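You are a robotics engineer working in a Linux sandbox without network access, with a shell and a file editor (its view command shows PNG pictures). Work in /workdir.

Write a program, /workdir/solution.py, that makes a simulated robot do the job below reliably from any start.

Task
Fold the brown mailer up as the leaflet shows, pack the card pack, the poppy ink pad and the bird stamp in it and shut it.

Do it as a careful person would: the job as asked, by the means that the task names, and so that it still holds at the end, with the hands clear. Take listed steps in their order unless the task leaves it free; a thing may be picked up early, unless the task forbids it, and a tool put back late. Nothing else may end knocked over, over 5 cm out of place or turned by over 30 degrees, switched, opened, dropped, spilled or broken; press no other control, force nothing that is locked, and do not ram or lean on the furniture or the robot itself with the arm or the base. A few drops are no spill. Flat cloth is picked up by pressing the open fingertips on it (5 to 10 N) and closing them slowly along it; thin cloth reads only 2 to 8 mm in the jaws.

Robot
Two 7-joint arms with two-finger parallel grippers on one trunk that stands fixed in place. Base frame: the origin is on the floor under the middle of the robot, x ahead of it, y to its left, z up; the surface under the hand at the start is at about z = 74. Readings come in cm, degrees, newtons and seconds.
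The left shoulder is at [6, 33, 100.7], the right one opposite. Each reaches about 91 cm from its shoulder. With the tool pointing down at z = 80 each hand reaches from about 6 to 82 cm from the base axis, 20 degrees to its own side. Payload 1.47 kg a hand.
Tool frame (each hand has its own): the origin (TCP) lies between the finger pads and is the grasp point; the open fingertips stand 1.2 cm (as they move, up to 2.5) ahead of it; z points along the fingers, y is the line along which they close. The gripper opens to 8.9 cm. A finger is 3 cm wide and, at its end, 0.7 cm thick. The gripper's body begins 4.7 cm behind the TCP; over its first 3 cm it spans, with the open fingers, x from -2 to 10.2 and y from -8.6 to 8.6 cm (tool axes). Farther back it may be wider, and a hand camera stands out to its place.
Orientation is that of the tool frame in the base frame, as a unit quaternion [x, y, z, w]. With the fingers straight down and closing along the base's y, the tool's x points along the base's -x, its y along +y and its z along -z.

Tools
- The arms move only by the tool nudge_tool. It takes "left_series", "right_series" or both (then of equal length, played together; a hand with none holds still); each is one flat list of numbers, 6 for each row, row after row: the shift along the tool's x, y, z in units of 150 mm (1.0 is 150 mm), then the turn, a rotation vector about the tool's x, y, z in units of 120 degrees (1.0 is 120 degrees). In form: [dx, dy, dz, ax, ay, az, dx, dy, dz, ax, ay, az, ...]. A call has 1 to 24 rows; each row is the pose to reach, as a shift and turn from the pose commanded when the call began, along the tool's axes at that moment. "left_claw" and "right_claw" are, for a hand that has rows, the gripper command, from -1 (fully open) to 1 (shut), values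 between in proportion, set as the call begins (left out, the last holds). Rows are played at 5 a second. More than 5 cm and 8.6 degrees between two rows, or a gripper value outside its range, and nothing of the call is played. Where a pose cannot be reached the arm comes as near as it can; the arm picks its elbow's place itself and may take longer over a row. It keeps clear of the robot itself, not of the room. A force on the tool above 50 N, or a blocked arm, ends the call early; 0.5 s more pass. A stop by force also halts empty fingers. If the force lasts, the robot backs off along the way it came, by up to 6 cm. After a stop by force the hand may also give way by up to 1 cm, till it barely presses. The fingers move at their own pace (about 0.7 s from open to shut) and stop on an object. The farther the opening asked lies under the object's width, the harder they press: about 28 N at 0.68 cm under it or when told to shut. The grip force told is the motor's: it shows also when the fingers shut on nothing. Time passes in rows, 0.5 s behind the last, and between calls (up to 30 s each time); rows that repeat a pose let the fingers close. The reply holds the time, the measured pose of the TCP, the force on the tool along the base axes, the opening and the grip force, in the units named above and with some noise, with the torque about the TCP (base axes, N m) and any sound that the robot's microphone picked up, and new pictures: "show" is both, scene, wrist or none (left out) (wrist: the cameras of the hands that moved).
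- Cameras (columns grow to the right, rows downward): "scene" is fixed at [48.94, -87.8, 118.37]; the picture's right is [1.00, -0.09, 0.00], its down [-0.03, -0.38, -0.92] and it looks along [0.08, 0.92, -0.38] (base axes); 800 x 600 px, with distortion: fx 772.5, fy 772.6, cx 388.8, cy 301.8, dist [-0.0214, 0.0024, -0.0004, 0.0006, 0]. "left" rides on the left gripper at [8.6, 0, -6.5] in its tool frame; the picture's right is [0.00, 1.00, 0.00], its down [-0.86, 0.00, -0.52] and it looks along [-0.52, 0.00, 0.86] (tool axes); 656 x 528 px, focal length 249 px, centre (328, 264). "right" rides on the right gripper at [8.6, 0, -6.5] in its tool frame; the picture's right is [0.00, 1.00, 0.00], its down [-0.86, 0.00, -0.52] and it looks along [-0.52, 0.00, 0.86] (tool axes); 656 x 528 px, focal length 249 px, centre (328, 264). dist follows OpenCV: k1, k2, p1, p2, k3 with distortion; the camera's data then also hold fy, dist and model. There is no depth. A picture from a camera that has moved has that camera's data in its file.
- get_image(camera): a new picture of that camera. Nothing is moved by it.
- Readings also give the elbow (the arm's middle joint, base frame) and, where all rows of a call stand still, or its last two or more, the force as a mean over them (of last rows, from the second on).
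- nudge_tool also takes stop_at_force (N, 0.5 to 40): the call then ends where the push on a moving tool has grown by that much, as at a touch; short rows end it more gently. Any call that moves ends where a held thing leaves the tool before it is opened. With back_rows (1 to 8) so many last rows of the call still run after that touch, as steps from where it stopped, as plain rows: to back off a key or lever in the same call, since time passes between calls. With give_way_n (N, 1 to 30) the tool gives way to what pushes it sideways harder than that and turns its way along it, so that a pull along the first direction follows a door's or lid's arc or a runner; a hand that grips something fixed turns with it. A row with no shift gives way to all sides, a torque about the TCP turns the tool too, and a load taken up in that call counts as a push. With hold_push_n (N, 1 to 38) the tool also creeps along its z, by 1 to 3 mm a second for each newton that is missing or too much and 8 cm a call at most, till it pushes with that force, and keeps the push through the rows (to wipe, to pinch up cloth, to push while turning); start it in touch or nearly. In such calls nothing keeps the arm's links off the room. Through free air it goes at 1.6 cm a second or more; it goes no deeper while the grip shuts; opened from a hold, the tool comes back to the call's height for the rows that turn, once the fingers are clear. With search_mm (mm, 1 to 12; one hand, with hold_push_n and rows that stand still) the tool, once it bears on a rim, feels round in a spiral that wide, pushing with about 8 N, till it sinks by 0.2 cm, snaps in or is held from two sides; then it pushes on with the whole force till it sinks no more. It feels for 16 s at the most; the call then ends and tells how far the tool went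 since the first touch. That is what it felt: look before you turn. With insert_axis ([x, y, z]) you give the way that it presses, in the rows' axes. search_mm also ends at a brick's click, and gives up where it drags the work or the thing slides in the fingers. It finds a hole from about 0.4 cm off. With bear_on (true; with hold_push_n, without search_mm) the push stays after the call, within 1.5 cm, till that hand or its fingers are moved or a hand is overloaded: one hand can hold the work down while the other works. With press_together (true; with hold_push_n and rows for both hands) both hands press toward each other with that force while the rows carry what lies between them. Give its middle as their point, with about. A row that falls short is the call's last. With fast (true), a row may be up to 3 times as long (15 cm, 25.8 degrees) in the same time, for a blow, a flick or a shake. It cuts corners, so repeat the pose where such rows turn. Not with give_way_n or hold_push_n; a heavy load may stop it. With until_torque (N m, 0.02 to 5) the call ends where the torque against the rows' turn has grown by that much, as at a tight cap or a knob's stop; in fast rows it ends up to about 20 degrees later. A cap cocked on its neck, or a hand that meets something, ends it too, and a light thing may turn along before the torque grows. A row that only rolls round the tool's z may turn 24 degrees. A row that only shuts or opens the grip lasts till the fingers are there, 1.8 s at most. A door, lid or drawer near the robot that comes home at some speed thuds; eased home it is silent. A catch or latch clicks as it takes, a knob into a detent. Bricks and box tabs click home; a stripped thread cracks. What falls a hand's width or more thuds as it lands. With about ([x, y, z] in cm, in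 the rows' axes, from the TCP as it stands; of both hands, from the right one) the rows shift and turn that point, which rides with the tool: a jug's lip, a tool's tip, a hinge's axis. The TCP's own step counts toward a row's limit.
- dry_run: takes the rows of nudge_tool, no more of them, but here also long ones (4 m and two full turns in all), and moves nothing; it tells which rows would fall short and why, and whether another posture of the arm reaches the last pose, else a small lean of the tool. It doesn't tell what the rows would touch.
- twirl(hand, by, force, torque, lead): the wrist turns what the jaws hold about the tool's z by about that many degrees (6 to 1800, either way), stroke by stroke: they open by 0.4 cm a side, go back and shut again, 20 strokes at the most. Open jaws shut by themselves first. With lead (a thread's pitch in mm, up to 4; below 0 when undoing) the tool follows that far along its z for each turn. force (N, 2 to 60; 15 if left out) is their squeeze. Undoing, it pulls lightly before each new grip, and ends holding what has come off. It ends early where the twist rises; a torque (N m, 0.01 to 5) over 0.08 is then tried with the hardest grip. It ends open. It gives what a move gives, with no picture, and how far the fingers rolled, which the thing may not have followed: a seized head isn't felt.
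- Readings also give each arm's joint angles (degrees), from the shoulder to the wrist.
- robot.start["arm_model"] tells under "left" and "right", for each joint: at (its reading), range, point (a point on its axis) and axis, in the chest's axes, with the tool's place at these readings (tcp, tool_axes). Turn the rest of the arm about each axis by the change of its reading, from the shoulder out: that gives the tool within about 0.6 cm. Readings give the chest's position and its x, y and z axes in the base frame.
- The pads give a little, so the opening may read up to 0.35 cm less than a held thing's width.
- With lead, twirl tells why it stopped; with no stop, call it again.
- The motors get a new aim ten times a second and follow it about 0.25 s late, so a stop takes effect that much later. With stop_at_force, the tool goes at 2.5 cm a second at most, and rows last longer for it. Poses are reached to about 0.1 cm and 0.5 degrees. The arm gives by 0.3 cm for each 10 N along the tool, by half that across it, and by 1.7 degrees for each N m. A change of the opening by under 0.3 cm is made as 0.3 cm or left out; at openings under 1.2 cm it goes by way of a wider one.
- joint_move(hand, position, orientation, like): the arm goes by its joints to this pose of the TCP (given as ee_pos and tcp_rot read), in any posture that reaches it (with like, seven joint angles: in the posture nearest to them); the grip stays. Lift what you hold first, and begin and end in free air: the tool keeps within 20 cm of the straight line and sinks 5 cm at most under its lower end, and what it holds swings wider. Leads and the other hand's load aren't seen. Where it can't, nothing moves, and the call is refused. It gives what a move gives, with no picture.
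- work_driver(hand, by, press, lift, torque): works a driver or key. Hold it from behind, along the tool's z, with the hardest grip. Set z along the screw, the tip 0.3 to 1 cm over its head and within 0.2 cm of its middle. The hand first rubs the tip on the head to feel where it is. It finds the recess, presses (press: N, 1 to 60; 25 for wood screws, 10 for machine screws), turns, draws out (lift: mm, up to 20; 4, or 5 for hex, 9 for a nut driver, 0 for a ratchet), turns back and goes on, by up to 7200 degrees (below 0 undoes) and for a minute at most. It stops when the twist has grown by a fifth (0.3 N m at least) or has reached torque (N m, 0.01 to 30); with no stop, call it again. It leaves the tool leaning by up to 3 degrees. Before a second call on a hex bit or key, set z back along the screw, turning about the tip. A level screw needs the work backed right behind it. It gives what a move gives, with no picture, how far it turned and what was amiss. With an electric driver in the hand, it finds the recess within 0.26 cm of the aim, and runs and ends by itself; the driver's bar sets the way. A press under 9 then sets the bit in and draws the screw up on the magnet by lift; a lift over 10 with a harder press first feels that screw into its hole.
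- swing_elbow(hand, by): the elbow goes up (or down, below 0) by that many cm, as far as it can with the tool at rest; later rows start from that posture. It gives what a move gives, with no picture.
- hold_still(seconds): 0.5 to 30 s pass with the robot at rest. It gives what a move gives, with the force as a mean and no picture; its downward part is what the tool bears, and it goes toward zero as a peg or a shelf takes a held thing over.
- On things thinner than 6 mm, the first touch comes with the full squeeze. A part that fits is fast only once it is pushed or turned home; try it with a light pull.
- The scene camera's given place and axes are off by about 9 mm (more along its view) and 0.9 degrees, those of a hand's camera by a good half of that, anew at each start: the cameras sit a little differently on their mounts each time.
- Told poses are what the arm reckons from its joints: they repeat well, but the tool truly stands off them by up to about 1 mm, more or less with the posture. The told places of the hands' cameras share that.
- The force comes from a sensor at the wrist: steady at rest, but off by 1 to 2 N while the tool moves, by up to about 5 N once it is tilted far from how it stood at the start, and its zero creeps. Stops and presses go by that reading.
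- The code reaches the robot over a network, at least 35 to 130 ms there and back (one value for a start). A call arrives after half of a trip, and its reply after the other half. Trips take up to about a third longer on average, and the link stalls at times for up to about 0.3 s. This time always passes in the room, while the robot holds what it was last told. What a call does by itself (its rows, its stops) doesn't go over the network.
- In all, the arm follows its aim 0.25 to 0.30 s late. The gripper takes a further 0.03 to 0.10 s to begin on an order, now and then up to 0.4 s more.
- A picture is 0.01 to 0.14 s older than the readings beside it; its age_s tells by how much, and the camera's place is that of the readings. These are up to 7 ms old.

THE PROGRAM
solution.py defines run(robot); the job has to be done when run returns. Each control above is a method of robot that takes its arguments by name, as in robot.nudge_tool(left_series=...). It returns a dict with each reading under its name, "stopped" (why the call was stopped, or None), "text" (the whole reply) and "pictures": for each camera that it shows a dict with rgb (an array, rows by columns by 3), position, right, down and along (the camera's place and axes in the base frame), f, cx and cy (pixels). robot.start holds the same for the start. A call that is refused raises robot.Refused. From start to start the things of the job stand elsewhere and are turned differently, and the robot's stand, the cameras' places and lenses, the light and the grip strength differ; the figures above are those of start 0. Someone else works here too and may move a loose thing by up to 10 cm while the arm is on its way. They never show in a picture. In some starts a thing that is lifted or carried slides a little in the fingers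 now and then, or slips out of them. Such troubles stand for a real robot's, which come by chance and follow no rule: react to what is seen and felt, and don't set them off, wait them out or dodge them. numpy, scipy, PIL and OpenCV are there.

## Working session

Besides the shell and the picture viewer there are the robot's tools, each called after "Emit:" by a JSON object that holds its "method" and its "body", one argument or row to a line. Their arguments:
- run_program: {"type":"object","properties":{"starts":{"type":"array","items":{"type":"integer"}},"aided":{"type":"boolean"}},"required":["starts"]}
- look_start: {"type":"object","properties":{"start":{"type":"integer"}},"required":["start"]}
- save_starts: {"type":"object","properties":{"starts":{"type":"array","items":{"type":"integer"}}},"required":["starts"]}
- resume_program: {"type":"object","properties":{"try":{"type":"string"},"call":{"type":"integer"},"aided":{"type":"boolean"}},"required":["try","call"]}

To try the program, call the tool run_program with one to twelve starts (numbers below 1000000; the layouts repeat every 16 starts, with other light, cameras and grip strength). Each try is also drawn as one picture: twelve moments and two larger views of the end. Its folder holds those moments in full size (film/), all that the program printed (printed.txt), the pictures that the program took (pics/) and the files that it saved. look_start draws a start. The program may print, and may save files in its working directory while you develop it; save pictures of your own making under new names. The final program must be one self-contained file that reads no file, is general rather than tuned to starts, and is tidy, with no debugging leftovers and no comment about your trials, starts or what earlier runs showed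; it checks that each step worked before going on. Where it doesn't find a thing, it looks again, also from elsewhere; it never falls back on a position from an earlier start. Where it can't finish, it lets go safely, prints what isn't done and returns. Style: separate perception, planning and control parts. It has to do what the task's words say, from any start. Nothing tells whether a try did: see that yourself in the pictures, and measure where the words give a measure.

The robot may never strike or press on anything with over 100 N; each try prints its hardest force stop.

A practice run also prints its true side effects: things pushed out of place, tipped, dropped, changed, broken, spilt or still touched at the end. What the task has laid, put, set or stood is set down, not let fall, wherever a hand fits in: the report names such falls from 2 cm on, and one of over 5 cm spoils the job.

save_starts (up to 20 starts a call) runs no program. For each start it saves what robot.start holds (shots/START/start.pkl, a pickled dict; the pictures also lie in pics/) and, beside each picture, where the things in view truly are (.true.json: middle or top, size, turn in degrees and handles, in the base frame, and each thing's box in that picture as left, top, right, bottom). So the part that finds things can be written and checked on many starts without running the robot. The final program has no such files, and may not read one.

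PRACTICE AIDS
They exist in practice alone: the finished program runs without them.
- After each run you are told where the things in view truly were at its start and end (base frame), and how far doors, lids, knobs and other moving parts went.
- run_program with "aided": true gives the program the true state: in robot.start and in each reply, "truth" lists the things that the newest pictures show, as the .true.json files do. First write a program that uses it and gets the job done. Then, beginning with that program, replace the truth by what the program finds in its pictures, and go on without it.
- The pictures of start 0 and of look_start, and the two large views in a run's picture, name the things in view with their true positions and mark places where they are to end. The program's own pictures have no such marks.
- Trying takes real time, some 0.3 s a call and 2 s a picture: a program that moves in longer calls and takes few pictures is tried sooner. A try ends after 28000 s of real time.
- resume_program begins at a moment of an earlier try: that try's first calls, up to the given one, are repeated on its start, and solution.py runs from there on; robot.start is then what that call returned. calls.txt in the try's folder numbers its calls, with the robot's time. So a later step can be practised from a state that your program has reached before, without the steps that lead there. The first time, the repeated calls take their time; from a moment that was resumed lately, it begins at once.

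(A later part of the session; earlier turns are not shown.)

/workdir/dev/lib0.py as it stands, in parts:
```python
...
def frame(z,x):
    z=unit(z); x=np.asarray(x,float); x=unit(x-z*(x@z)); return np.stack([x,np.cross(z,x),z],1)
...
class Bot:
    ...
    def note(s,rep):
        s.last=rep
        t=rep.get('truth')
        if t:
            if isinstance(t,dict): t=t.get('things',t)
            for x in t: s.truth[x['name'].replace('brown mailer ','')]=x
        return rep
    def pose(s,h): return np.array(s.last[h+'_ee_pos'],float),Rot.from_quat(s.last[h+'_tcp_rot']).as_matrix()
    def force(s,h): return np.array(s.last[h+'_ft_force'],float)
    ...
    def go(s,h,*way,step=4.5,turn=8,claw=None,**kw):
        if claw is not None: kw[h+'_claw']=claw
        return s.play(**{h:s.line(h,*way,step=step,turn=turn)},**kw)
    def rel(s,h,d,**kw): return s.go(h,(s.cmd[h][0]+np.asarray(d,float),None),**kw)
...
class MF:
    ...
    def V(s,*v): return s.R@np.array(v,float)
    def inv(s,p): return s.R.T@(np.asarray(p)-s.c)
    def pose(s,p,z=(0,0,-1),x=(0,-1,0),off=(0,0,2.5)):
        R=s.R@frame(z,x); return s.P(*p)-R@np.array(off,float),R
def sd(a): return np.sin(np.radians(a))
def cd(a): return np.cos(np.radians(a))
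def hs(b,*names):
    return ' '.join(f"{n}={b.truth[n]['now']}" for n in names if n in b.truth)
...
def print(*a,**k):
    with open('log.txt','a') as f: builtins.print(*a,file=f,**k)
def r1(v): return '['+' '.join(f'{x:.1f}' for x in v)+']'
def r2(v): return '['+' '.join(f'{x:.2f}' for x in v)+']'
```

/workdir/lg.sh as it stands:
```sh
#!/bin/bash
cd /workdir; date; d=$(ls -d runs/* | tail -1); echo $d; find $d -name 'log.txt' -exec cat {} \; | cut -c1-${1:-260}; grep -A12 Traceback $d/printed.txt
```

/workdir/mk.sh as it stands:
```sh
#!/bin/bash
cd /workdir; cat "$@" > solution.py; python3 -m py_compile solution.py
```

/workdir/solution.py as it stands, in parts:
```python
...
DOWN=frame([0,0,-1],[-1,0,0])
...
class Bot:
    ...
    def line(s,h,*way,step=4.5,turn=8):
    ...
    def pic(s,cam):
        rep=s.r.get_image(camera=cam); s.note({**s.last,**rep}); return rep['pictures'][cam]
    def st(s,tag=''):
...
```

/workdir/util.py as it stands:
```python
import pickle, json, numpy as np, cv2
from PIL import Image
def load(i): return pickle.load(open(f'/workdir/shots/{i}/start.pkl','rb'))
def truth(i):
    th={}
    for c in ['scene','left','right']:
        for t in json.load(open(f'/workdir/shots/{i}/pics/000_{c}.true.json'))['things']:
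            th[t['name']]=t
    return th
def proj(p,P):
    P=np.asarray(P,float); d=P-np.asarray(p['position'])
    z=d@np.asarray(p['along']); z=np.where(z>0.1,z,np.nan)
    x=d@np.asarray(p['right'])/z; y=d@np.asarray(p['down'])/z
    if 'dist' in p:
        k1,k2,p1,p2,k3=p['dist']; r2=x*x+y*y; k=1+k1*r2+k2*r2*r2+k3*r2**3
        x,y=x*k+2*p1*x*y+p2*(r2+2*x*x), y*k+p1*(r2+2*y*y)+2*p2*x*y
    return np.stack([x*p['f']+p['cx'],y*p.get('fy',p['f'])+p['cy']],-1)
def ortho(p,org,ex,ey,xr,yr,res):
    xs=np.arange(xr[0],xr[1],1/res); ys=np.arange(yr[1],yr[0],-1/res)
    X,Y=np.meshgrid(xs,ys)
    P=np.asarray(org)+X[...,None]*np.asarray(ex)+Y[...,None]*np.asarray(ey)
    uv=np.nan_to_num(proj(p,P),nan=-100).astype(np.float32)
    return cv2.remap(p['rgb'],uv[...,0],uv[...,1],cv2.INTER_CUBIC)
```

Emit:
{"method": "run_program", "body": {
  "starts": [15],
  "aided": true
}}

```text
start 15: the program ran to its end; ended at 28 s after 18 calls; force stops 0; side effects: order box is still touched; picture: runs/011_start15/film.png
truly, at the start (base frame, cm): brown mailer middle [53.7, 23.5, 74.1], turned -89.0 degrees; card pack middle [70.5, -16.4, 75.2], turned -80.0 degrees; brown mailer inside top [54.1, 23.5, 74.3], turned -89.0 degrees; poppy ink pad middle [61.6, -17.6, 75.2], turned -87.0 degrees; bird stamp middle [53.2, -18.7, 75.3], turned -77.0 degrees; brown mailer front wall middle [44.0, 23.3, 74.1], turned to 0.0 degrees (shut 90.0, open 0.0); brown mailer left front ear middle [43.9, 35.6, 74.1], turned to -0.0 degrees (shut 90.0, open 0.0); brown mailer left outer wall middle [53.5, 37.0, 74.1], turned to 0.0 degrees (shut 90.0, open 0.0); brown mailer right front ear middle [44.2, 11.1, 74.1], turned to -0.0 degrees (shut 90.0, open 0.0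); brown mailer left wall top middle [53.5, 40.9, 74.1], turned to 0.0 degrees (shut 90.0, open 0.0); brown mailer right outer wall middle [53.9, 10.0, 74.1], turned to 0.0 degrees (shut 90.0, open 0.0); brown mailer back wall middle [63.5, 23.6, 74.1], turned to -0.0 degrees (shut 90.0, open 0.0); order tray middle [62.1, -17.5, 74.6], turned -83.0 degrees; brown mailer left inner wall middle [53.4, 44.9, 74.1], turned to 0.0 degrees (shut 90.0, open 0.0); brown mailer left back ear middle [63.2, 35.9, 74.1], turned to 0.0 degrees (shut 90.0, open 0.0); brown mailer right inner wall middle [54.0, 2.1, 74.1], turned to 0.0 degrees (shut 90.0, open 0.0)
truly, at the end (base frame, cm): brown mailer middle [53.9, 23.5, 74.1], turned -89.0 degrees; card pack middle [70.5, -16.4, 75.2], turned -80.0 degrees; brown mailer inside top [54.3, 23.5, 74.3], turned -89.0 degrees; poppy ink pad middle [61.6, -17.6, 75.2], turned -87.0 degrees; bird stamp middle [53.2, -18.7, 75.3], turned -77.0 degrees; brown mailer front wall middle [44.2, 23.4, 74.2], turned to -0.0 degrees (shut 90.0, open 0.0); brown mailer back wall middle [63.7, 23.6, 74.1], turned to 0.0 degrees (shut 90.0, open 0.0); brown mailer right front ear middle [44.4, 11.1, 74.2], turned to 0.0 degrees (shut 90.0, open 0.0); brown mailer right outer wall middle [54.1, 10.0, 74.2], turned to 0.0 degrees (shut 90.0, open 0.0); brown mailer right back ear middle [63.7, 11.4, 74.2], turned to 0.0 degrees (shut 90.0, open 0.0); brown mailer left back ear middle [63.4, 35.9, 74.2], turned to 0.0 degrees (shut 90.0, open 0.0); brown mailer left outer wall middle [53.8, 37.0, 74.2], turned to 0.0 degrees (shut 90.0, open 0.0); brown mailer right wall top middle [54.1, 6.0, 74.2], turned to -0.0 degrees (shut 90.0, open 0.0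); brown mailer lid middle [73.4, 23.7, 74.2], turned to -0.0 degrees (shut 90.0, open 0.0); brown mailer left front ear middle [44.1, 35.6, 74.2], turned to 0.0 degrees (shut 90.0, open 0.0); brown mailer left wall top middle [53.7, 41.0, 74.2], turned to -0.0 degrees (shut 90.0, open 0.0)
truly, parts that move: brown mailer front wall turns from 90 (shut) to 0 (open) degrees: 0 at the start, 0 to 0 on the way, -0 at the end; brown mailer left front ear turns from 90 (shut) to 0 (open) degrees: -0 at the start, -0 to -0 on the way, 0 at the end; brown mailer left outer wall turns from 90 (shut) to 0 (open) degrees: 0 at the start, 0 to 0 on the way, 0 at the end; brown mailer right front ear turns from 90 (shut) to 0 (open) degrees: -0 at the start, -0 to -0 on the way, 0 at the end; brown mailer left wall top turns from 90 (shut) to 0 (open) degrees: 0 at the start, 0 to 0 on the way, -0 at the end; brown mailer right outer wall turns from 90 (shut) to 0 (open) degrees: 0 at the start, 0 to 0 on the way, 0 at the end; brown mailer back wall turns from 90 (shut) to 0 (open) degrees: -0 at the start, -0 to -0 on the way, 0 at the end; brown mailer left inner wall turns from 90 (shut) to 0 (open) degrees: 0 at the start, 0 to 0 on the way, 0 at the end
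```

```bash
cd /workdir; ./lg.sh 500
```

```text
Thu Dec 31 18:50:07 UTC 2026
runs/011_start15
jm t=10.8 | l p=[57.34 23.1  77.45] err=[0.   0.03 0.06] 0.2 F=[0.1, -0.2, 0.1] w=0.0 | r p=[41.49  1.32 90.48] err=[0. 0. 0.] 0.0 F=[-0.3, 0.5, -0.4] w=8.89
[120.2, 47.9, -90.0, 117.0, 50.6, 68.3, 98.7]
press t=12.4 | l p=[57.43 23.16 76.47] err=[0.09 0.09 1.38] 1.1 F=[-11.4, 0.5, 29.2] w=0.0 | r p=[41.35  1.28 90.58] err=[-0.14 -0.04  0.1 ] 0.1 F=[-0.5, 0.0, -0.2] w=8.89
down t 15.7 tip [4.00 -14.25 0.15] FR [0.1 0.1 -0.2] FL [-1.2 -11.2 29.7] front wall=0.0 [53.8, 23.5, 74.1] -89.0 0
edge t 17.3 tip [4.03 -12.85 0.32] FR [0.1 -1.6 1.9] FL [-1.6 -9.6 29.0] front wall=-0.0 [53.9, 23.5, 74.1] -89.0 0
edge t 18.0 tip [4.01 -12.73 0.30] FR [0.3 -2.0 2.8] FL [-1.5 -9.4 28.9] front wall=-0.0 [53.9, 23.5, 74.1] -89.0 0
edge t 18.8 tip [4.04 -12.48 0.34] FR [-0.0 -1.9 3.0] FL [-1.4 -9.2 28.8] front wall=-0.0 [53.9, 23.5, 74.1] -89.0 0
edge t 19.6 tip [4.04 -12.19 0.33] FR [-0.5 0.1 2.5] FL [-1.4 -9.2 28.5] front wall=-0.0 [53.9, 23.5, 74.1] -89.0 0
edge t 20.3 tip [4.00 -12.06 0.33] FR [-0.1 -1.6 2.8] FL [-1.4 -9.1 28.7] front wall=-0.0 [53.9, 23.5, 74.1] -89.0 0
edge t 21.1 tip [4.01 -11.82 0.35] FR [0.1 -1.9 2.9] FL [-1.4 -9.3 28.9] front wall=-0.0 [53.9, 23.5, 74.1] -89.0 0
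edge t 21.9 tip [4.03 -11.69 0.35] FR [-0.0 -1.5 1.9] FL [-1.5 -9.1 28.5] front wall=-0.0 [53.9, 23.5, 74.1] -89.0 0
edge t 22.6 tip [4.07 -11.47 0.31] FR [0.8 -1.9 2.8] FL [-1.4 -8.8 28.4] front wall=-0.0 [53.9, 23.5, 74.1] -89.0 0
a5 t 24.4 tip [4.06 -11.42 0.75] FR [0.1 -0.2 0.1] FL [-1.5 -9.0 28.7] front wall=-0.0 [53.9, 23.5, 74.1] -89.0 0
a8 t 25.1 tip [4.07 -11.37 1.17] FR [0.1 -0.3 -0.7] FL [-1.3 -9.0 28.8] front wall=-0.0 [53.9, 23.5, 74.1] -89.0 0
a11 t 25.9 tip [4.02 -11.36 1.49] FR [0.1 -0.0 -0.4] FL [-1.4 -8.6 28.5] front wall=-0.0 [53.9, 23.5, 74.1] -89.0 0
a14 t 26.7 tip [4.03 -11.27 1.83] FR [-0.3 -0.2 -0.4] FL [-1.4 -8.9 28.7] front wall=-0.0 [53.9, 23.5, 74.1] -89.0 0
a18 t 27.6 tip [4.09 -11.16 2.39] FR [0.0 0.3 -0.3] FL [-1.4 -8.4 28.1] front wall=-0.0 [53.9, 23.5, 74.1] -89.0 0
```

```bash
cd /workdir; cat runs/011_start15/calls.txt | head -7; cat > dev/e2.py <<'E'
def run(robot):
    b=Bot(robot); m=MF(b)
    def log(tag):
        t=b.truth['brown mailer']
        p,R=b.pose('right')
        print(tag,'t',b.last['t'],'tip',r2(m.inv(p+R@off)),'FR',r1(m.R.T@b.force('right')),'FL',r1(m.R.T@b.force('left')),hs(b,'front wall'),t['centre'],t['yaw'],t['tilt'])
    Rr=frame((0,sd(4),-cd(4)),(1,0,0)); s=-1 if Rr[1,1]>0 else 1
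    off=np.array([0,4.45*s,1.2])
    def rp(x,y,z,t): return m.pose((x,y,z),z=(0,sd(t),-cd(t)),x=(1,0,0),off=off)
    for t in (0,-6,6):
        print('TILT',t)
        b.go('right',rp(4,-14.0,1,t),step=1)
        z=0.0
        b.go('right',rp(4,-14.0,z,t),step=0.5); log('down')
        while b.force('right')[2]<1.0 and z>-0.5:
            z-=0.08; b.go('right',rp(4,-14.0,z,t)); log('down')
        y=-12.7
        b.go('right',rp(4,y,z,t),step=0.3); log('edge')
        b.go('right',*[rp(4,y+7.25*(1-cd(a)),z+7.25*sd(a),t) for a in (2,4,6)]); log('a6')
        for a in [10,14,18,22,26,30,40,50]:
            b.go('right',rp(4,y+7.25*(1-cd(a)),z+7.25*sd(a),t+max(0,a-20)*0.5),step=0.5); log(f'a{a}')
            if b.truth['front wall']['now']<2: break
        else: return
E
./mk.sh dev/lib0.py dev/e2.py
```

```text
1 5.4 s nudge_tool
2 10.8 s joint_move
3 12.4 s nudge_tool
4 14.7 s nudge_tool
5 15.7 s nudge_tool
6 17.3 s nudge_tool
7 18.0 s nudge_tool
```

Emit:
{"method": "resume_program", "body": {
  "try": "011_start15",
  "call": 4,
  "aided": true
}}

```text
start 15: the program ran to its end; ended at 40 s after 20 calls; force stops 0; side effects: order box is still touched; picture: runs/012_start15/film.png
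truly, at the start (base frame, cm): brown mailer middle [53.7, 23.5, 74.1], turned -89.0 degrees; card pack middle [70.5, -16.4, 75.2], turned -80.0 degrees; brown mailer inside top [54.1, 23.5, 74.3], turned -89.0 degrees; poppy ink pad middle [61.6, -17.6, 75.2], turned -87.0 degrees; bird stamp middle [53.2, -18.7, 75.3], turned -77.0 degrees; brown mailer front wall middle [44.0, 23.3, 74.1], turned to 0.0 degrees (shut 90.0, open 0.0); brown mailer left front ear middle [43.9, 35.6, 74.1], turned to -0.0 degrees (shut 90.0, open 0.0); brown mailer left outer wall middle [53.5, 37.0, 74.1], turned to 0.0 degrees (shut 90.0, open 0.0); brown mailer right front ear middle [44.2, 11.1, 74.1], turned to -0.0 degrees (shut 90.0, open 0.0); brown mailer left wall top middle [53.5, 40.9, 74.1], turned to 0.0 degrees (shut 90.0, open 0.0); brown mailer right outer wall middle [53.9, 10.0, 74.1], turned to 0.0 degrees (shut 90.0, open 0.0); brown mailer back wall middle [63.5, 23.6, 74.1], turned to -0.0 degrees (shut 90.0, open 0.0); order tray middle [62.1, -17.5, 74.6], turned -83.0 degrees; brown mailer left inner wall middle [53.4, 44.9, 74.1], turned to 0.0 degrees (shut 90.0, open 0.0); brown mailer left back ear middle [63.2, 35.9, 74.1], turned to 0.0 degrees (shut 90.0, open 0.0); brown mailer right inner wall middle [54.0, 2.1, 74.1], turned to 0.0 degrees (shut 90.0, open 0.0)
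truly, at the end (base frame, cm): brown mailer middle [54.2, 23.6, 74.1], turned -89.0 degrees; card pack middle [70.5, -16.4, 75.2], turned -80.0 degrees; brown mailer inside top [54.6, 23.6, 74.3], turned -89.0 degrees; poppy ink pad middle [61.6, -17.6, 75.2], turned -87.0 degrees; bird stamp middle [53.2, -18.7, 75.3], turned -77.0 degrees; brown mailer front wall middle [44.4, 23.4, 74.2], turned to 0.1 degrees (shut 90.0, open 0.0); brown mailer back wall middle [64.0, 23.8, 74.1], turned to 0.0 degrees (shut 90.0, open 0.0); brown mailer right front ear middle [44.8, 11.1, 74.2], turned to 0.0 degrees (shut 90.0, open 0.0); brown mailer right outer wall middle [54.5, 10.1, 74.2], turned to 0.0 degrees (shut 90.0, open 0.0); brown mailer right back ear middle [64.1, 11.5, 74.2], turned to 0.0 degrees (shut 90.0, open 0.0); brown mailer left back ear middle [63.6, 36.0, 74.2], turned to 0.0 degrees (shut 90.0, open 0.0); brown mailer left outer wall middle [54.0, 37.1, 74.2], turned to 0.0 degrees (shut 90.0, open 0.0); brown mailer lid middle [73.7, 24.0, 74.2], turned to 0.0 degrees (shut 90.0, open 0.0); brown mailer right wall top middle [54.6, 6.1, 74.2], turned to -0.0 degrees (shut 90.0, open 0.0); brown mailer left front ear middle [44.3, 35.7, 74.2], turned to 0.0 degrees (shut 90.0, open 0.0); brown mailer left wall top middle [53.9, 41.1, 74.2], turned to -0.0 degrees (shut 90.0, open 0.0)
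truly, parts that move: brown mailer front wall turns from 90 (shut) to 0 (open) degrees: 0 at the start, 0 to 13.7 on the way, 0.1 at the end; brown mailer left front ear turns from 90 (shut) to 0 (open) degrees: -0 at the start, -0 to -0 on the way, 0 at the end; brown mailer left outer wall turns from 90 (shut) to 0 (open) degrees: 0 at the start, 0 to 0 on the way, 0 at the end; brown mailer right front ear turns from 90 (shut) to 0 (open) degrees: -0 at the start, -0 to -0 on the way, 0 at the end; brown mailer left wall top turns from 90 (shut) to 0 (open) degrees: 0 at the start, 0 to 0 on the way, -0 at the end; brown mailer right outer wall turns from 90 (shut) to 0 (open) degrees: 0 at the start, 0 to 0.1 on the way, 0 at the end; brown mailer back wall turns from 90 (shut) to 0 (open) degrees: -0 at the start, -0 to 0.3 on the way, 0 at the end; brown mailer left inner wall turns from 90 (shut) to 0 (open) degrees: 0 at the start, 0 to 0 on the way, 0 at the end
```

```bash
cd /workdir; ./lg.sh 500
```

```text
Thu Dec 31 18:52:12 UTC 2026
runs/012_start15
TILT 0
down t 16.7 tip [4.00 -13.89 0.21] FR [0.5 -0.0 3.3] FL [-1.4 -10.9 29.8] front wall=0.0 [53.8, 23.5, 74.1] -89.0 0
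edge t 18.2 tip [3.90 -13.06 0.08] FR [2.4 -7.3 3.4] FL [-2.1 -3.4 26.1] front wall=-0.0 [54.1, 23.6, 74.1] -89.0 0
a6 t 19.4 tip [3.91 -13.04 0.53] FR [-0.6 -4.9 -1.0] FL [-1.8 -3.3 26.2] front wall=3.5 [54.2, 23.6, 74.1] -89.0 0
a10 t 20.4 tip [3.91 -12.98 0.98] FR [0.9 -6.0 -1.4] FL [-1.7 -3.3 26.0] front wall=7.2 [54.2, 23.6, 74.2] -89.0 0
a14 t 21.3 tip [3.88 -12.90 1.42] FR [1.4 -6.5 -1.6] FL [-1.8 -3.2 26.0] front wall=10.6 [54.2, 23.6, 74.2] -89.0 0
a18 t 22.3 tip [3.94 -12.77 1.90] FR [0.7 -6.5 -1.9] FL [-1.7 -2.8 26.0] front wall=13.7 [54.2, 23.6, 74.2] -89.0 0
a22 t 25.1 tip [3.95 -12.20 2.63] FR [-0.1 -0.4 -0.8] FL [-1.8 -2.7 25.8] front wall=0.1 [54.2, 23.6, 74.1] -89.0 0
TILT -6
down t 27.3 tip [3.89 -13.33 0.72] FR [2.4 3.7 10.8] FL [-1.8 -2.2 25.5] front wall=0.1 [54.2, 23.6, 74.1] -89.0 0
edge t 28.8 tip [3.91 -12.53 0.47] FR [2.7 -1.4 8.7] FL [-1.8 -2.2 25.4] front wall=-0.0 [54.2, 23.6, 74.1] -89.0 0
a6 t 30.0 tip [3.95 -12.73 0.80] FR [0.1 -1.3 2.0] FL [-1.6 -2.2 25.5] front wall=-0.0 [54.2, 23.6, 74.1] -89.0 0
a10 t 31.0 tip [4.00 -12.54 1.24] FR [0.4 -0.6 0.8] FL [-1.6 -2.5 25.8] front wall=-0.0 [54.2, 23.6, 74.1] -89.0 0
TILT 6
down t 33.7 tip [3.94 -13.91 0.08] FR [0.6 -0.7 2.8] FL [-1.6 -2.4 25.6] front wall=-0.0 [54.2, 23.6, 74.1] -89.0 0
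edge t 35.2 tip [3.89 -13.01 0.06] FR [0.2 -5.0 4.2] FL [-1.7 -2.1 25.5] front wall=-0.0 [54.2, 23.6, 74.1] -89.0 0
a6 t 36.4 tip [3.88 -12.97 0.41] FR [-0.7 -4.1 -0.7] FL [-1.6 -2.3 25.6] front wall=2.6 [54.2, 23.6, 74.1] -89.0 0
a10 t 37.4 tip [3.91 -12.92 0.90] FR [-1.5 -3.9 -1.8] FL [-1.6 -2.0 25.5] front wall=6.3 [54.2, 23.6, 74.2] -89.0 0
a14 t 38.4 tip [3.95 -12.85 1.25] FR [-0.2 -4.6 -1.8] FL [-1.5 -2.1 25.6] front wall=8.9 [54.2, 23.6, 74.2] -89.0 0
a18 t 40.1 tip [3.96 -12.33 2.20] FR [-0.2 -0.2 -0.3] FL [-1.5 -2.2 25.6] front wall=0.1 [54.2, 23.6, 74.1] -89.0 0
```

```bash
cd /workdir; cat > dev/e2.py <<'E'
def run(robot):
    b=Bot(robot); m=MF(b)
    def log(tag):
        t=b.truth['brown mailer']
        p,R=b.pose('right')
        F=m.R.T@b.force('right')-F0; a=b.truth['front wall']['now']
        print(tag,'t',b.last['t'],'tip',r2(m.inv(p+R@off)),'FR',r1(F),'Fn %.1f'%(-F[1]*sd(a)-F[2]*cd(a)),'FL',r1(m.R.T@b.force('left')),hs(b,'front wall'),t['centre'],t['yaw'],t['tilt'])
    F0=0
    Rr=frame((0,sd(4),-cd(4)),(1,0,0)); s=-1 if Rr[1,1]>0 else 1
    off=np.array([0,4.45*s,1.2])
    def rp(x,y,z,t): return m.pose((x,y,z),z=(0,sd(t),-cd(t)),x=(1,0,0),off=off)
    b.go('right',rp(8,-24,6,20))
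    b.rel('left',(0,0,0.7)); log('light')
    b.rel('left',m.V(0,-4,0),step=1); log('drag')
    b.rel('left',(0,0,-0.5)); m=MF(b); log('hold')
    b.go('right',rp(4,-15.5,2,55),rp(4,-15.5,-1.5,55),rp(4,-12.3,-1.5,55),step=2); F0=m.R.T@b.force('right'); log('under')
    def arc(a): 
        r=6.0; return rp(4,-6.15-r*cd(a)-0.15*sd(a),0.15+r*sd(a)-0.15*cd(a),55 if a<30 else max(35,85-a))
    for a in [5,10,15,20,25,30,40,30,20,10,0,20,40,55,70,85,100,85,70,55,40,25,10]:
        b.go('right',arc(a),step=1); log(f'a{a}')
E
./mk.sh dev/lib0.py dev/e2.py
```

```text
(no output)
```

Emit:
{"method": "resume_program", "body": {
  "try": "011_start15",
  "call": 4,
  "aided": true
}}

```text
start 15: the program ran to its end; ended at 46 s after 28 calls; force stops 0; side effects: order box is still touched; picture: runs/013_start15/film.png
truly, at the start (base frame, cm): brown mailer middle [53.7, 23.5, 74.1], turned -89.0 degrees; card pack middle [70.5, -16.4, 75.2], turned -80.0 degrees; brown mailer inside top [54.1, 23.5, 74.3], turned -89.0 degrees; poppy ink pad middle [61.6, -17.6, 75.2], turned -87.0 degrees; bird stamp middle [53.2, -18.7, 75.3], turned -77.0 degrees; brown mailer front wall middle [44.0, 23.3, 74.1], turned to 0.0 degrees (shut 90.0, open 0.0); brown mailer left front ear middle [43.9, 35.6, 74.1], turned to -0.0 degrees (shut 90.0, open 0.0); brown mailer left outer wall middle [53.5, 37.0, 74.1], turned to 0.0 degrees (shut 90.0, open 0.0); brown mailer right front ear middle [44.2, 11.1, 74.1], turned to -0.0 degrees (shut 90.0, open 0.0); brown mailer left wall top middle [53.5, 40.9, 74.1], turned to 0.0 degrees (shut 90.0, open 0.0); brown mailer right outer wall middle [53.9, 10.0, 74.1], turned to 0.0 degrees (shut 90.0, open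 0.0); brown mailer back wall middle [63.5, 23.6, 74.1], turned to -0.0 degrees (shut 90.0, open 0.0); order tray middle [62.1, -17.5, 74.6], turned -83.0 degrees; brown mailer left inner wall middle [53.4, 44.9, 74.1], turned to 0.0 degrees (shut 90.0, open 0.0); brown mailer left back ear middle [63.2, 35.9, 74.1], turned to 0.0 degrees (shut 90.0, open 0.0); brown mailer right inner wall middle [54.0, 2.1, 74.1], turned to 0.0 degrees (shut 90.0, open 0.0)
truly, at the end (base frame, cm): brown mailer middle [50.8, 23.5, 74.1], turned -90.0 degrees; card pack middle [70.5, -16.4, 75.2], turned -80.0 degrees; brown mailer inside top [51.2, 23.5, 74.3], turned -90.0 degrees; poppy ink pad middle [61.6, -17.6, 75.2], turned -87.0 degrees; bird stamp middle [53.2, -18.7, 75.3], turned -77.0 degrees; brown mailer front wall middle [41.0, 23.5, 74.2], turned to 0.0 degrees (shut 90.0, open 0.0); brown mailer back wall middle [60.6, 23.5, 74.1], turned to 0.0 degrees (shut 90.0, open 0.0); brown mailer right front ear middle [41.1, 11.3, 74.2], turned to 0.0 degrees (shut 90.0, open 0.0); brown mailer right outer wall middle [50.8, 10.0, 74.1], turned to 0.0 degrees (shut 90.0, open 0.0); brown mailer right back ear middle [60.4, 11.2, 74.2], turned to 0.0 degrees (shut 90.0, open 0.0); brown mailer left outer wall middle [50.8, 37.0, 74.1], turned to 0.0 degrees (shut 90.0, open 0.0); brown mailer left back ear middle [60.5, 35.7, 74.2], turned to 0.0 degrees (shut 90.0, open 0.0); brown mailer lid middle [70.2, 23.4, 74.1], turned to -0.0 degrees (shut 90.0, open 0.0); brown mailer left front ear middle [41.2, 35.8, 74.2], turned to 0.0 degrees (shut 90.0, open 0.0); brown mailer right wall top middle [50.7, 6.0, 74.2], turned to -0.0 degrees (shut 90.0, open 0.0); brown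 mailer left wall top middle [50.8, 41.0, 74.2], turned to -0.0 degrees (shut 90.0, open 0.0)
truly, parts that move: brown mailer front wall turns from 90 (shut) to 0 (open) degrees: 0 at the start, 0 to 0 on the way, 0 at the end; brown mailer left front ear turns from 90 (shut) to 0 (open) degrees: -0 at the start, -0 to -0 on the way, 0 at the end; brown mailer left outer wall turns from 90 (shut) to 0 (open) degrees: 0 at the start, 0 to 0 on the way, 0 at the end; brown mailer right front ear turns from 90 (shut) to 0 (open) degrees: -0 at the start, -0 to -0 on the way, 0 at the end; brown mailer left wall top turns from 90 (shut) to 0 (open) degrees: 0 at the start, 0 to 0 on the way, -0 at the end; brown mailer right outer wall turns from 90 (shut) to 0 (open) degrees: 0 at the start, 0 to 0 on the way, 0 at the end; brown mailer back wall turns from 90 (shut) to 0 (open) degrees: -0 at the start, -0 to -0 on the way, 0 at the end; brown mailer left inner wall turns from 90 (shut) to 0 (open) degrees: 0 at the start, 0 to 0 on the way, 0 at the end
```

```bash
cd /workdir; ./lg.sh 200
```

```text
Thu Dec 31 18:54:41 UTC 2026
runs/013_start15
  SHORT right hand out of reach,  row 3 (row 3: the arm would meet the other arm; short by 1.9 cm and 3.0 degrees)
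light t 16.8 tip [7.47 -22.42 5.33] FR [-0.0 -0.1 -0.1] Fn 0.1 FL [-0.6 -4.3 15.3] front wall=0.0 [53.9, 23.5, 74.1] -89.0 0
drag t 18.4 tip [7.47 -22.40 5.33] FR [-0.0 -0.1 -0.3] Fn 0.3 FL [0.2 5.1 11.2] front wall=0.0 [50.9, 23.5, 74.2] -90.0 0
hold t 19.1 tip [7.87 -19.29 5.34] FR [-0.1 -0.1 -0.3] Fn 0.3 FL [-1.5 0.9 20.9] front wall=0.0 [50.8, 23.5, 74.1] -90.0 0
  SHORT right hand out of reach,  row 5 (row 5: the arm would meet the robot's body; short by 0.4 cm and 3.0 degrees)
under t 22.4 tip [4.32 -15.94 2.13] FR [0.0 0.0 0.0] Fn -0.0 FL [-1.5 1.0 21.0] front wall=0.0 [50.8, 23.5, 74.1] -90.0 0
  SHORT right hand out of reach,  row 3 (row 3: the arm would meet the robot's body; short by 0.5 cm and 0.0 degrees)
a5 t 23.6 tip [4.17 -13.51 1.08] FR [0.1 -0.4 -0.1] Fn 0.1 FL [-1.5 1.0 21.0] front wall=0.0 [50.8, 23.5, 74.1] -90.0 0
  SHORT right hand out of reach,  row 1 (row 1: the arm would meet the robot's body; short by 0.3 cm and 0.0 degrees)
a10 t 24.5 tip [4.13 -13.11 1.09] FR [-0.1 -0.2 -0.4] Fn 0.4 FL [-1.4 0.8 21.2] front wall=0.0 [50.8, 23.5, 74.1] -90.0 0
a15 t 25.5 tip [3.96 -12.05 1.59] FR [-0.4 -0.4 -0.3] Fn 0.3 FL [-1.5 0.7 21.1] front wall=0.0 [50.8, 23.5, 74.1] -90.0 0
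a20 t 26.2 tip [3.96 -11.94 2.12] FR [0.1 -0.1 -0.3] Fn 0.3 FL [-1.4 1.0 20.9] front wall=0.0 [50.8, 23.5, 74.1] -90.0 0
a25 t 27.0 tip [4.00 -11.73 2.50] FR [-0.2 -0.2 0.0] Fn 0.0 FL [-1.5 1.2 20.8] front wall=0.0 [50.8, 23.5, 74.1] -90.0 0
a30 t 27.8 tip [3.99 -11.54 3.04] FR [-0.1 0.1 -0.2] Fn 0.2 FL [-1.5 1.0 21.0] front wall=0.0 [50.8, 23.5, 74.1] -90.0 0
a40 t 28.7 tip [3.94 -10.98 3.89] FR [0.2 -0.2 -0.3] Fn 0.3 FL [-1.6 0.7 21.1] front wall=0.0 [50.8, 23.5, 74.1] -90.0 0
a30 t 30.3 tip [3.97 -11.46 3.03] FR [0.1 -0.3 -0.1] Fn 0.1 FL [-1.4 1.2 20.7] front wall=0.0 [50.8, 23.5, 74.1] -90.0 0
a20 t 31.2 tip [3.96 -11.94 2.05] FR [-0.1 0.2 0.4] Fn -0.4 FL [-1.4 1.0 20.9] front wall=0.0 [50.8, 23.5, 74.1] -90.0 0
  SHORT right hand out of reach,  row 2 (row 2: the arm would meet the robot's body; short by 0.5 cm and 0.0 degrees)
a10 t 32.2 tip [4.00 -12.07 1.55] FR [-0.1 0.2 -0.2] Fn 0.2 FL [-1.4 0.9 21.0] front wall=0.0 [50.8, 23.5, 74.1] -90.0 0
  SHORT right hand out of reach,  row 1 (row 1: the arm would meet the robot's body; short by 0.4 cm and 0.0 degrees)
a0 t 33.0 tip [3.98 -12.09 1.22] FR [0.2 -0.3 -0.5] Fn 0.5 FL [-1.3 0.9 20.9] front wall=0.0 [50.8, 23.5, 74.1] -90.0 0
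a20 t 33.7 tip [4.01 -11.84 2.06] FR [-0.2 -0.1 -0.2] Fn 0.2 FL [-1.4 1.0 20.8] front wall=0.0 [50.8, 23.5, 74.1] -90.0 0
a40 t 35.0 tip [4.00 -10.74 3.85] FR [-0.0 -0.3 0.1] Fn -0.1 FL [-1.2 1.1 20.9] front wall=0.0 [50.8, 23.5, 74.1] -90.0 0
a55 t 36.1 tip [4.03 -9.66 4.97] FR [0.3 0.1 0.0] Fn -0.0 FL [-1.3 0.8 21.0] front wall=0.0 [50.8, 23.5, 74.1] -90.0 0
a70 t 37.1 tip [3.97 -8.38 5.71] FR [-0.2 -0.4 -0.1] Fn 0.1 FL [-1.4 0.8 21.0] front wall=0.0 [50.8, 23.5, 74.1] -90.0 0
a85 t 38.1 tip [3.96 -6.77 6.03] FR [0.0 0.2 -0.2] Fn 0.2 FL [-1.3 0.8 21.1] front wall=0.0 [50.8, 23.5, 74.1] -90.0 0
a100 t 39.0 tip [4.00 -5.15 6.12] FR [-0.0 -0.3 0.3] Fn -0.3 FL [-1.5 1.0 20.7] front wall=0.0 [50.8, 23.5, 74.1] -90.0 0
a85 t 40.0 tip [3.99 -6.80 6.13] FR [-0.0 -0.2 -0.1] Fn 0.1 FL [-1.3 1.1 21.0] front wall=0.0 [50.8, 23.5, 74.1] -90.0 0
a70 t 41.1 tip [4.06 -8.37 5.77] FR [0.0 0.0 0.0] Fn -0.0 FL [-1.3 0.9 20.9] front wall=0.0 [50.8, 23.5, 74.1] -90.0 0
a55 t 42.1 tip [4.01 -9.66 5.00] FR [-0.0 -0.3 0.2] Fn -0.2 FL [-1.4 1.1 21.0] front wall=0.0 [50.8, 23.5, 74.1] -90.0 0
a40 t 43.2 tip [4.06 -10.81 3.86] FR [-0.4 -0.3 -0.4] Fn 0.4 FL [-1.5 0.8 21.0] front wall=0.0 [50.8, 23.5, 74.1] -90.0 0
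  SHORT right hand out of reach,  row 2 (row 2: the arm would meet the robot's body; short by 0.9 cm and 5.0 degrees)
a25 t 44.2 tip [3.98 -11.20 3.17] FR [0.2 -0.2 -0.1] Fn 0.1 FL [-1.4 0.6 21.1] front wall=0.0 [50.8, 23.5, 74.1] -90.0 0
  SHORT right hand out of reach,  row 3 (row 3: the arm would meet the robot's body; short by 0.8 cm and 2.0 degrees)
a10 t 45.8 tip [4.04 -11.79 1.78] FR [-0.1 0.1 -0.2] Fn 0.2 FL [-1.3 0.9 21.1] front wall=0.0 [50.8, 23.5, 74.1] -90.0 0
```

```bash
cd /workdir; head -9 runs/013_start15/calls.txt; cat > dev/e2.py <<'E'
def run(robot):
    b=Bot(robot); m=MF(b)
    def log(tag):
        t=b.truth['brown mailer']
        p,R=b.pose('right')
        F=m.R.T@b.force('right')-F0; a=b.truth['front wall']['now']; q=m.inv(p+R@off)
        print(tag,'t',b.last['t'],'tip',r2(q),'FR',r1(F),'Fn %.1f'%(-F[1]*sd(a)-F[2]*cd(a)),'a',a,t['centre'],t['yaw'],t['tilt'])
    F0=0
    Rr=frame((0,sd(4),-cd(4)),(1,0,0)); s=-1 if Rr[1,1]>0 else 1
    off=np.array([0,4.45*s,1.2])
    def rp(x,y,z,t): return m.pose((x,y,z),z=(0,sd(t),-cd(t)),x=(1,0,0),off=off)
    b.go('right',rp(4,-14.2,2,15),rp(4,-14.2,-1.2,15),step=2); F0=m.R.T@b.force('right'); log('under')
    b.go('right',rp(4,-12.5,-1.2,15),step=0.4); log('edge')
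    def arc(a,pen): return rp(4,-6.15-7.25*cd(a)+0.3+pen,-1.2+7.25*sd(a),15)
    for a,pen in [(5,.6),(10,.6),(15,.6),(20,.6),(25,.6),(30,.6),(35,.5),(40,.4),(50,.3),(40,0),(30,0),(20,0),(10,0),(30,0),(50,.3),(65,.3),(80,.3),(95,.3),(110,.3),(95,0),(80,0),(65,0),(50,0),(35,0),(20,0)]:
        b.go('right',arc(a,pen),step=1); log(f'a{a}')
    b.note(robot.hold_still(seconds=5)); log('wait')
E
./mk.sh dev/lib0.py dev/e2.py
```

```text
1 5.4 s nudge_tool
2 10.8 s joint_move
3 12.4 s nudge_tool
4 14.7 s nudge_tool
5 16.1 s nudge_tool
6 16.8 s nudge_tool
7 18.4 s nudge_tool
8 19.1 s nudge_tool
9 22.4 s nudge_tool
```

Emit:
{"method": "resume_program", "body": {
  "try": "013_start15",
  "call": 8,
  "aided": true
}}

```text
start 15: the program ran to its end; ended at 50 s after 28 calls; force stops 0; side effects: order box is still touched; picture: runs/014_start15/film.png
truly, at the start (base frame, cm): brown mailer middle [53.7, 23.5, 74.1], turned -89.0 degrees; card pack middle [70.5, -16.4, 75.2], turned -80.0 degrees; brown mailer inside top [54.1, 23.5, 74.3], turned -89.0 degrees; poppy ink pad middle [61.6, -17.6, 75.2], turned -87.0 degrees; bird stamp middle [53.2, -18.7, 75.3], turned -77.0 degrees; brown mailer front wall middle [44.0, 23.3, 74.1], turned to 0.0 degrees (shut 90.0, open 0.0); brown mailer left front ear middle [43.9, 35.6, 74.1], turned to -0.0 degrees (shut 90.0, open 0.0); brown mailer left outer wall middle [53.5, 37.0, 74.1], turned to 0.0 degrees (shut 90.0, open 0.0); brown mailer right front ear middle [44.2, 11.1, 74.1], turned to -0.0 degrees (shut 90.0, open 0.0); brown mailer left wall top middle [53.5, 40.9, 74.1], turned to 0.0 degrees (shut 90.0, open 0.0); brown mailer right outer wall middle [53.9, 10.0, 74.1], turned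 to 0.0 degrees (shut 90.0, open 0.0); brown mailer back wall middle [63.5, 23.6, 74.1], turned to -0.0 degrees (shut 90.0, open 0.0); order tray middle [62.1, -17.5, 74.6], turned -83.0 degrees; brown mailer left inner wall middle [53.4, 44.9, 74.1], turned to 0.0 degrees (shut 90.0, open 0.0); brown mailer left back ear middle [63.2, 35.9, 74.1], turned to 0.0 degrees (shut 90.0, open 0.0); brown mailer right inner wall middle [54.0, 2.1, 74.1], turned to 0.0 degrees (shut 90.0, open 0.0)
truly, at the end (base frame, cm): brown mailer middle [51.1, 23.6, 74.1], turned -90.0 degrees; card pack middle [70.5, -16.4, 75.2], turned -80.0 degrees; brown mailer inside top [51.5, 23.6, 74.3], turned -90.0 degrees; poppy ink pad middle [61.6, -17.6, 75.2], turned -87.0 degrees; bird stamp middle [53.2, -18.7, 75.3], turned -77.0 degrees; brown mailer front wall middle [41.6, 23.6, 75.6], turned to 24.0 degrees (shut 90.0, open 0.0); brown mailer back wall middle [60.9, 23.6, 74.2], turned to 0.0 degrees (shut 90.0, open 0.0); brown mailer right front ear middle [41.7, 11.3, 75.6], turned to 0.0 degrees (shut 90.0, open 0.0); brown mailer right outer wall middle [51.1, 10.1, 74.2], turned to 0.0 degrees (shut 90.0, open 0.0); brown mailer right back ear middle [60.7, 11.3, 74.2], turned to 0.0 degrees (shut 90.0, open 0.0); brown mailer left outer wall middle [51.1, 37.1, 74.2], turned to 0.0 degrees (shut 90.0, open 0.0); brown mailer left back ear middle [60.7, 35.8, 74.2], turned to 0.0 degrees (shut 90.0, open 0.0); brown mailer right wall top middle [51.1, 6.1, 74.2], turned to -0.0 degrees (shut 90.0, open 0.0); brown mailer left front ear middle [41.7, 35.8, 75.6], turned to 0.0 degrees (shut 90.0, open 0.0); brown mailer lid middle [70.5, 23.5, 74.2], turned to -0.0 degrees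 (shut 90.0, open 0.0); brown mailer left wall top middle [51.1, 41.0, 74.2], turned to -0.0 degrees (shut 90.0, open 0.0)
truly, parts that move: brown mailer front wall turns from 90 (shut) to 0 (open) degrees: 0 at the start, 0 to 46.4 on the way, 24 at the end; brown mailer left front ear turns from 90 (shut) to 0 (open) degrees: -0 at the start, -0 to -0 on the way, 0 at the end; brown mailer left outer wall turns from 90 (shut) to 0 (open) degrees: 0 at the start, 0 to 0 on the way, 0 at the end; brown mailer right front ear turns from 90 (shut) to 0 (open) degrees: -0 at the start, -0 to -0 on the way, 0 at the end; brown mailer left wall top turns from 90 (shut) to 0 (open) degrees: 0 at the start, 0 to 0 on the way, -0 at the end; brown mailer right outer wall turns from 90 (shut) to 0 (open) degrees: 0 at the start, 0 to 0 on the way, 0 at the end; brown mailer back wall turns from 90 (shut) to 0 (open) degrees: -0 at the start, -0 to -0 on the way, 0 at the end; brown mailer left inner wall turns from 90 (shut) to 0 (open) degrees: 0 at the start, 0 to 0 on the way, 0 at the end
```

```bash
cd /workdir; ./lg.sh 200
```

```text
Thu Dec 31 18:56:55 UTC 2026
runs/014_start15
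under t 21.7 tip [3.94 -14.29 -1.32] FR [0.0 0.0 0.0] Fn -0.0 a 0.0 [50.8, 23.5, 74.1] -90.0 0
edge t 23.2 tip [3.92 -13.05 -1.35] FR [2.5 -7.3 1.3] Fn -1.3 a -0.0 [50.8, 23.5, 74.1] -90.0 0
a5 t 24.0 tip [3.93 -13.04 -0.88] FR [2.1 -7.5 -1.2] Fn 1.7 a 3.7 [50.8, 23.5, 74.1] -90.0 0
a10 t 24.8 tip [3.94 -12.95 -0.23] FR [1.9 -6.9 -1.4] Fn 2.4 a 8.6 [50.8, 23.5, 74.2] -90.0 0
a15 t 25.6 tip [3.93 -12.87 0.23] FR [2.2 -8.4 -2.0] Fn 3.8 a 12.5 [50.8, 23.5, 74.2] -90.0 0
a20 t 26.3 tip [3.93 -12.73 0.85] FR [2.3 -9.1 -1.5] Fn 4.2 a 17.6 [50.8, 23.5, 74.2] -90.0 0
a25 t 27.1 tip [3.93 -12.50 1.50] FR [2.3 -8.9 -0.6] Fn 4.0 a 23.1 [50.8, 23.5, 74.2] -90.0 0
a30 t 27.9 tip [3.85 -11.94 2.17] FR [1.3 -5.3 -1.1] Fn 3.5 a 29.0 [51.0, 23.6, 74.2] -90.0 0
a35 t 28.6 tip [3.85 -11.62 2.67] FR [0.1 -4.4 -1.3] Fn 3.5 a 33.8 [51.0, 23.6, 74.2] -90.0 0
a40 t 29.4 tip [3.87 -11.31 3.18] FR [0.1 -3.4 -1.9] Fn 3.6 a 38.3 [51.0, 23.6, 74.2] -90.0 0
  SHORT right hand out of reach,  row 2 (row 2: the arm would meet the other arm; short by 0.4 cm and 0.0 degrees)
a50 t 30.4 tip [3.85 -10.77 3.81] FR [0.1 -3.4 -1.6] Fn 3.5 a 44.9 [51.0, 23.6, 74.2] -90.0 0
a40 t 31.1 tip [4.08 -11.24 3.55] FR [-0.8 -2.1 -1.4] Fn 2.4 a 40.0 [51.0, 23.6, 74.2] -90.0 0
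a30 t 32.1 tip [4.11 -11.87 2.65] FR [0.5 -1.4 -0.1] Fn 0.8 a 31.2 [51.0, 23.6, 74.1] -90.0 0
a20 t 33.0 tip [4.14 -12.43 1.49] FR [0.7 -1.0 0.1] Fn 0.3 a 21.2 [51.0, 23.6, 74.1] -90.0 0
a10 t 34.0 tip [4.10 -12.74 0.23] FR [-0.2 -0.2 -0.1] Fn 0.2 a 19.1 [51.0, 23.6, 74.1] -90.0 0
a30 t 35.2 tip [4.11 -11.93 2.62] FR [0.5 -2.3 -0.2] Fn 1.3 a 30.6 [51.0, 23.6, 74.1] -90.0 0
  SHORT right hand out of reach,  row 3 (row 3: the arm would meet the other arm; short by 0.7 cm and 0.0 degrees)
a50 t 36.4 tip [4.04 -10.75 4.08] FR [1.9 -6.3 1.1] Fn 3.7 a 45.5 [51.0, 23.6, 74.1] -90.0 0
  SHORT right hand out of reach,  row 1 (row 1: the arm would meet the other arm; short by 0.8 cm and 0.0 degrees)
a65 t 37.1 tip [4.04 -10.74 4.09] FR [1.9 -6.0 1.1] Fn 3.5 a 45.7 [51.0, 23.6, 74.1] -90.0 0
  SHORT right hand out of reach,  row 1 (row 1: the arm would meet the other arm; short by 0.9 cm and 0.0 degrees)
a80 t 37.9 tip [4.04 -10.73 4.09] FR [1.8 -6.0 1.4] Fn 3.3 a 45.7 [51.1, 23.6, 74.1] -90.0 0
  SHORT right hand out of reach,  row 1 (row 1: the arm would meet the other arm; short by 0.9 cm and 0.0 degrees)
a95 t 38.7 tip [4.04 -10.73 4.10] FR [1.8 -5.9 1.2] Fn 3.4 a 45.8 [51.1, 23.6, 74.1] -90.0 0
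  SHORT right hand out of reach,  row 1 (row 1: the arm would meet the other arm; short by 1.0 cm and 0.0 degrees)
a110 t 39.4 tip [4.03 -10.72 4.10] FR [1.8 -5.8 1.2] Fn 3.3 a 45.8 [51.1, 23.6, 74.1] -90.0 0
  SHORT right hand out of reach,  row 1 (row 1: the arm would meet the other arm; short by 1.0 cm and 0.0 degrees)
a95 t 40.2 tip [4.03 -10.72 4.10] FR [1.8 -5.8 1.3] Fn 3.3 a 45.9 [51.1, 23.6, 74.1] -90.0 0
  SHORT right hand out of reach,  row 1 (row 1: the arm would meet the other arm; short by 0.8 cm and 0.0 degrees)
a80 t 41.0 tip [4.03 -10.72 4.11] FR [1.9 -5.7 1.2] Fn 3.3 a 45.9 [51.1, 23.6, 74.1] -90.0 0
  SHORT right hand out of reach,  row 1 (row 1: the arm would meet the other arm; short by 0.7 cm and 0.0 degrees)
a65 t 41.7 tip [4.03 -10.72 4.11] FR [1.7 -5.7 1.4] Fn 3.1 a 45.9 [51.1, 23.6, 74.1] -90.0 0
a50 t 42.5 tip [4.04 -10.67 4.15] FR [1.7 -5.5 1.0] Fn 3.3 a 46.4 [51.1, 23.6, 74.1] -90.0 0
a35 t 43.5 tip [4.09 -11.77 2.70] FR [0.1 -2.6 0.2] Fn 1.2 a 32.5 [51.1, 23.6, 74.1] -90.0 0
a20 t 44.4 tip [4.15 -12.50 1.01] FR [0.4 -0.1 0.1] Fn -0.1 a 24.0 [51.1, 23.6, 74.1] -90.0 0
wait t 50.0 tip [4.13 -12.54 1.03] FR [0.3 -0.0 0.0] Fn 0.0 a 24.0 [51.1, 23.6, 74.1] -90.0 0
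```

```bash
cd /workdir
python3 - <<'E'
from util import *
ims=[]
for i in range(16):
    s=load(i); o=None
    out=None
    for c in ['scene','right','left']:
        p=s['pictures'][c]
        im=ortho(p,[0,0,74],[0,-1,0],[1,0,0],(-85,60),(25,120),3.2)
        if out is None: out=im.copy()
        else:
            # use hand cam only near own side and above the fingers
            xs=np.arange(-85,60,1/3.2); ys=np.arange(120,25,-1/3.2); X,Y=np.meshgrid(xs,ys)
            uv=proj(p,np.stack([Y,-X,74+0*X],-1)); ok=(uv[...,1]<325)&(uv[...,1]>0)&(uv[...,0]>0)&(uv[...,0]<655)&((X>5) if c=='right' else (X<=5))
            out[ok]=im[ok]
    for x in range(40,120,20): cv2.line(out,(0,int((120-x)*3.2)),(464,int((120-x)*3.2)),(255,255,0),1)
    for y in range(-40,81,20): cv2.line(out,(int((85-y)*3.2),0),(int((85-y)*3.2),304),(0,255,255) if y else (255,0,0),1)
    cv2.putText(out,str(i),(5,20),0,0.7,(255,255,255),2)
    ims.append(out)
Image.fromarray(np.vstack([np.hstack(ims[r*4:r*4+4]) for r in range(4)])).save('v/maps.png')
E
```

```text
(no output)
```

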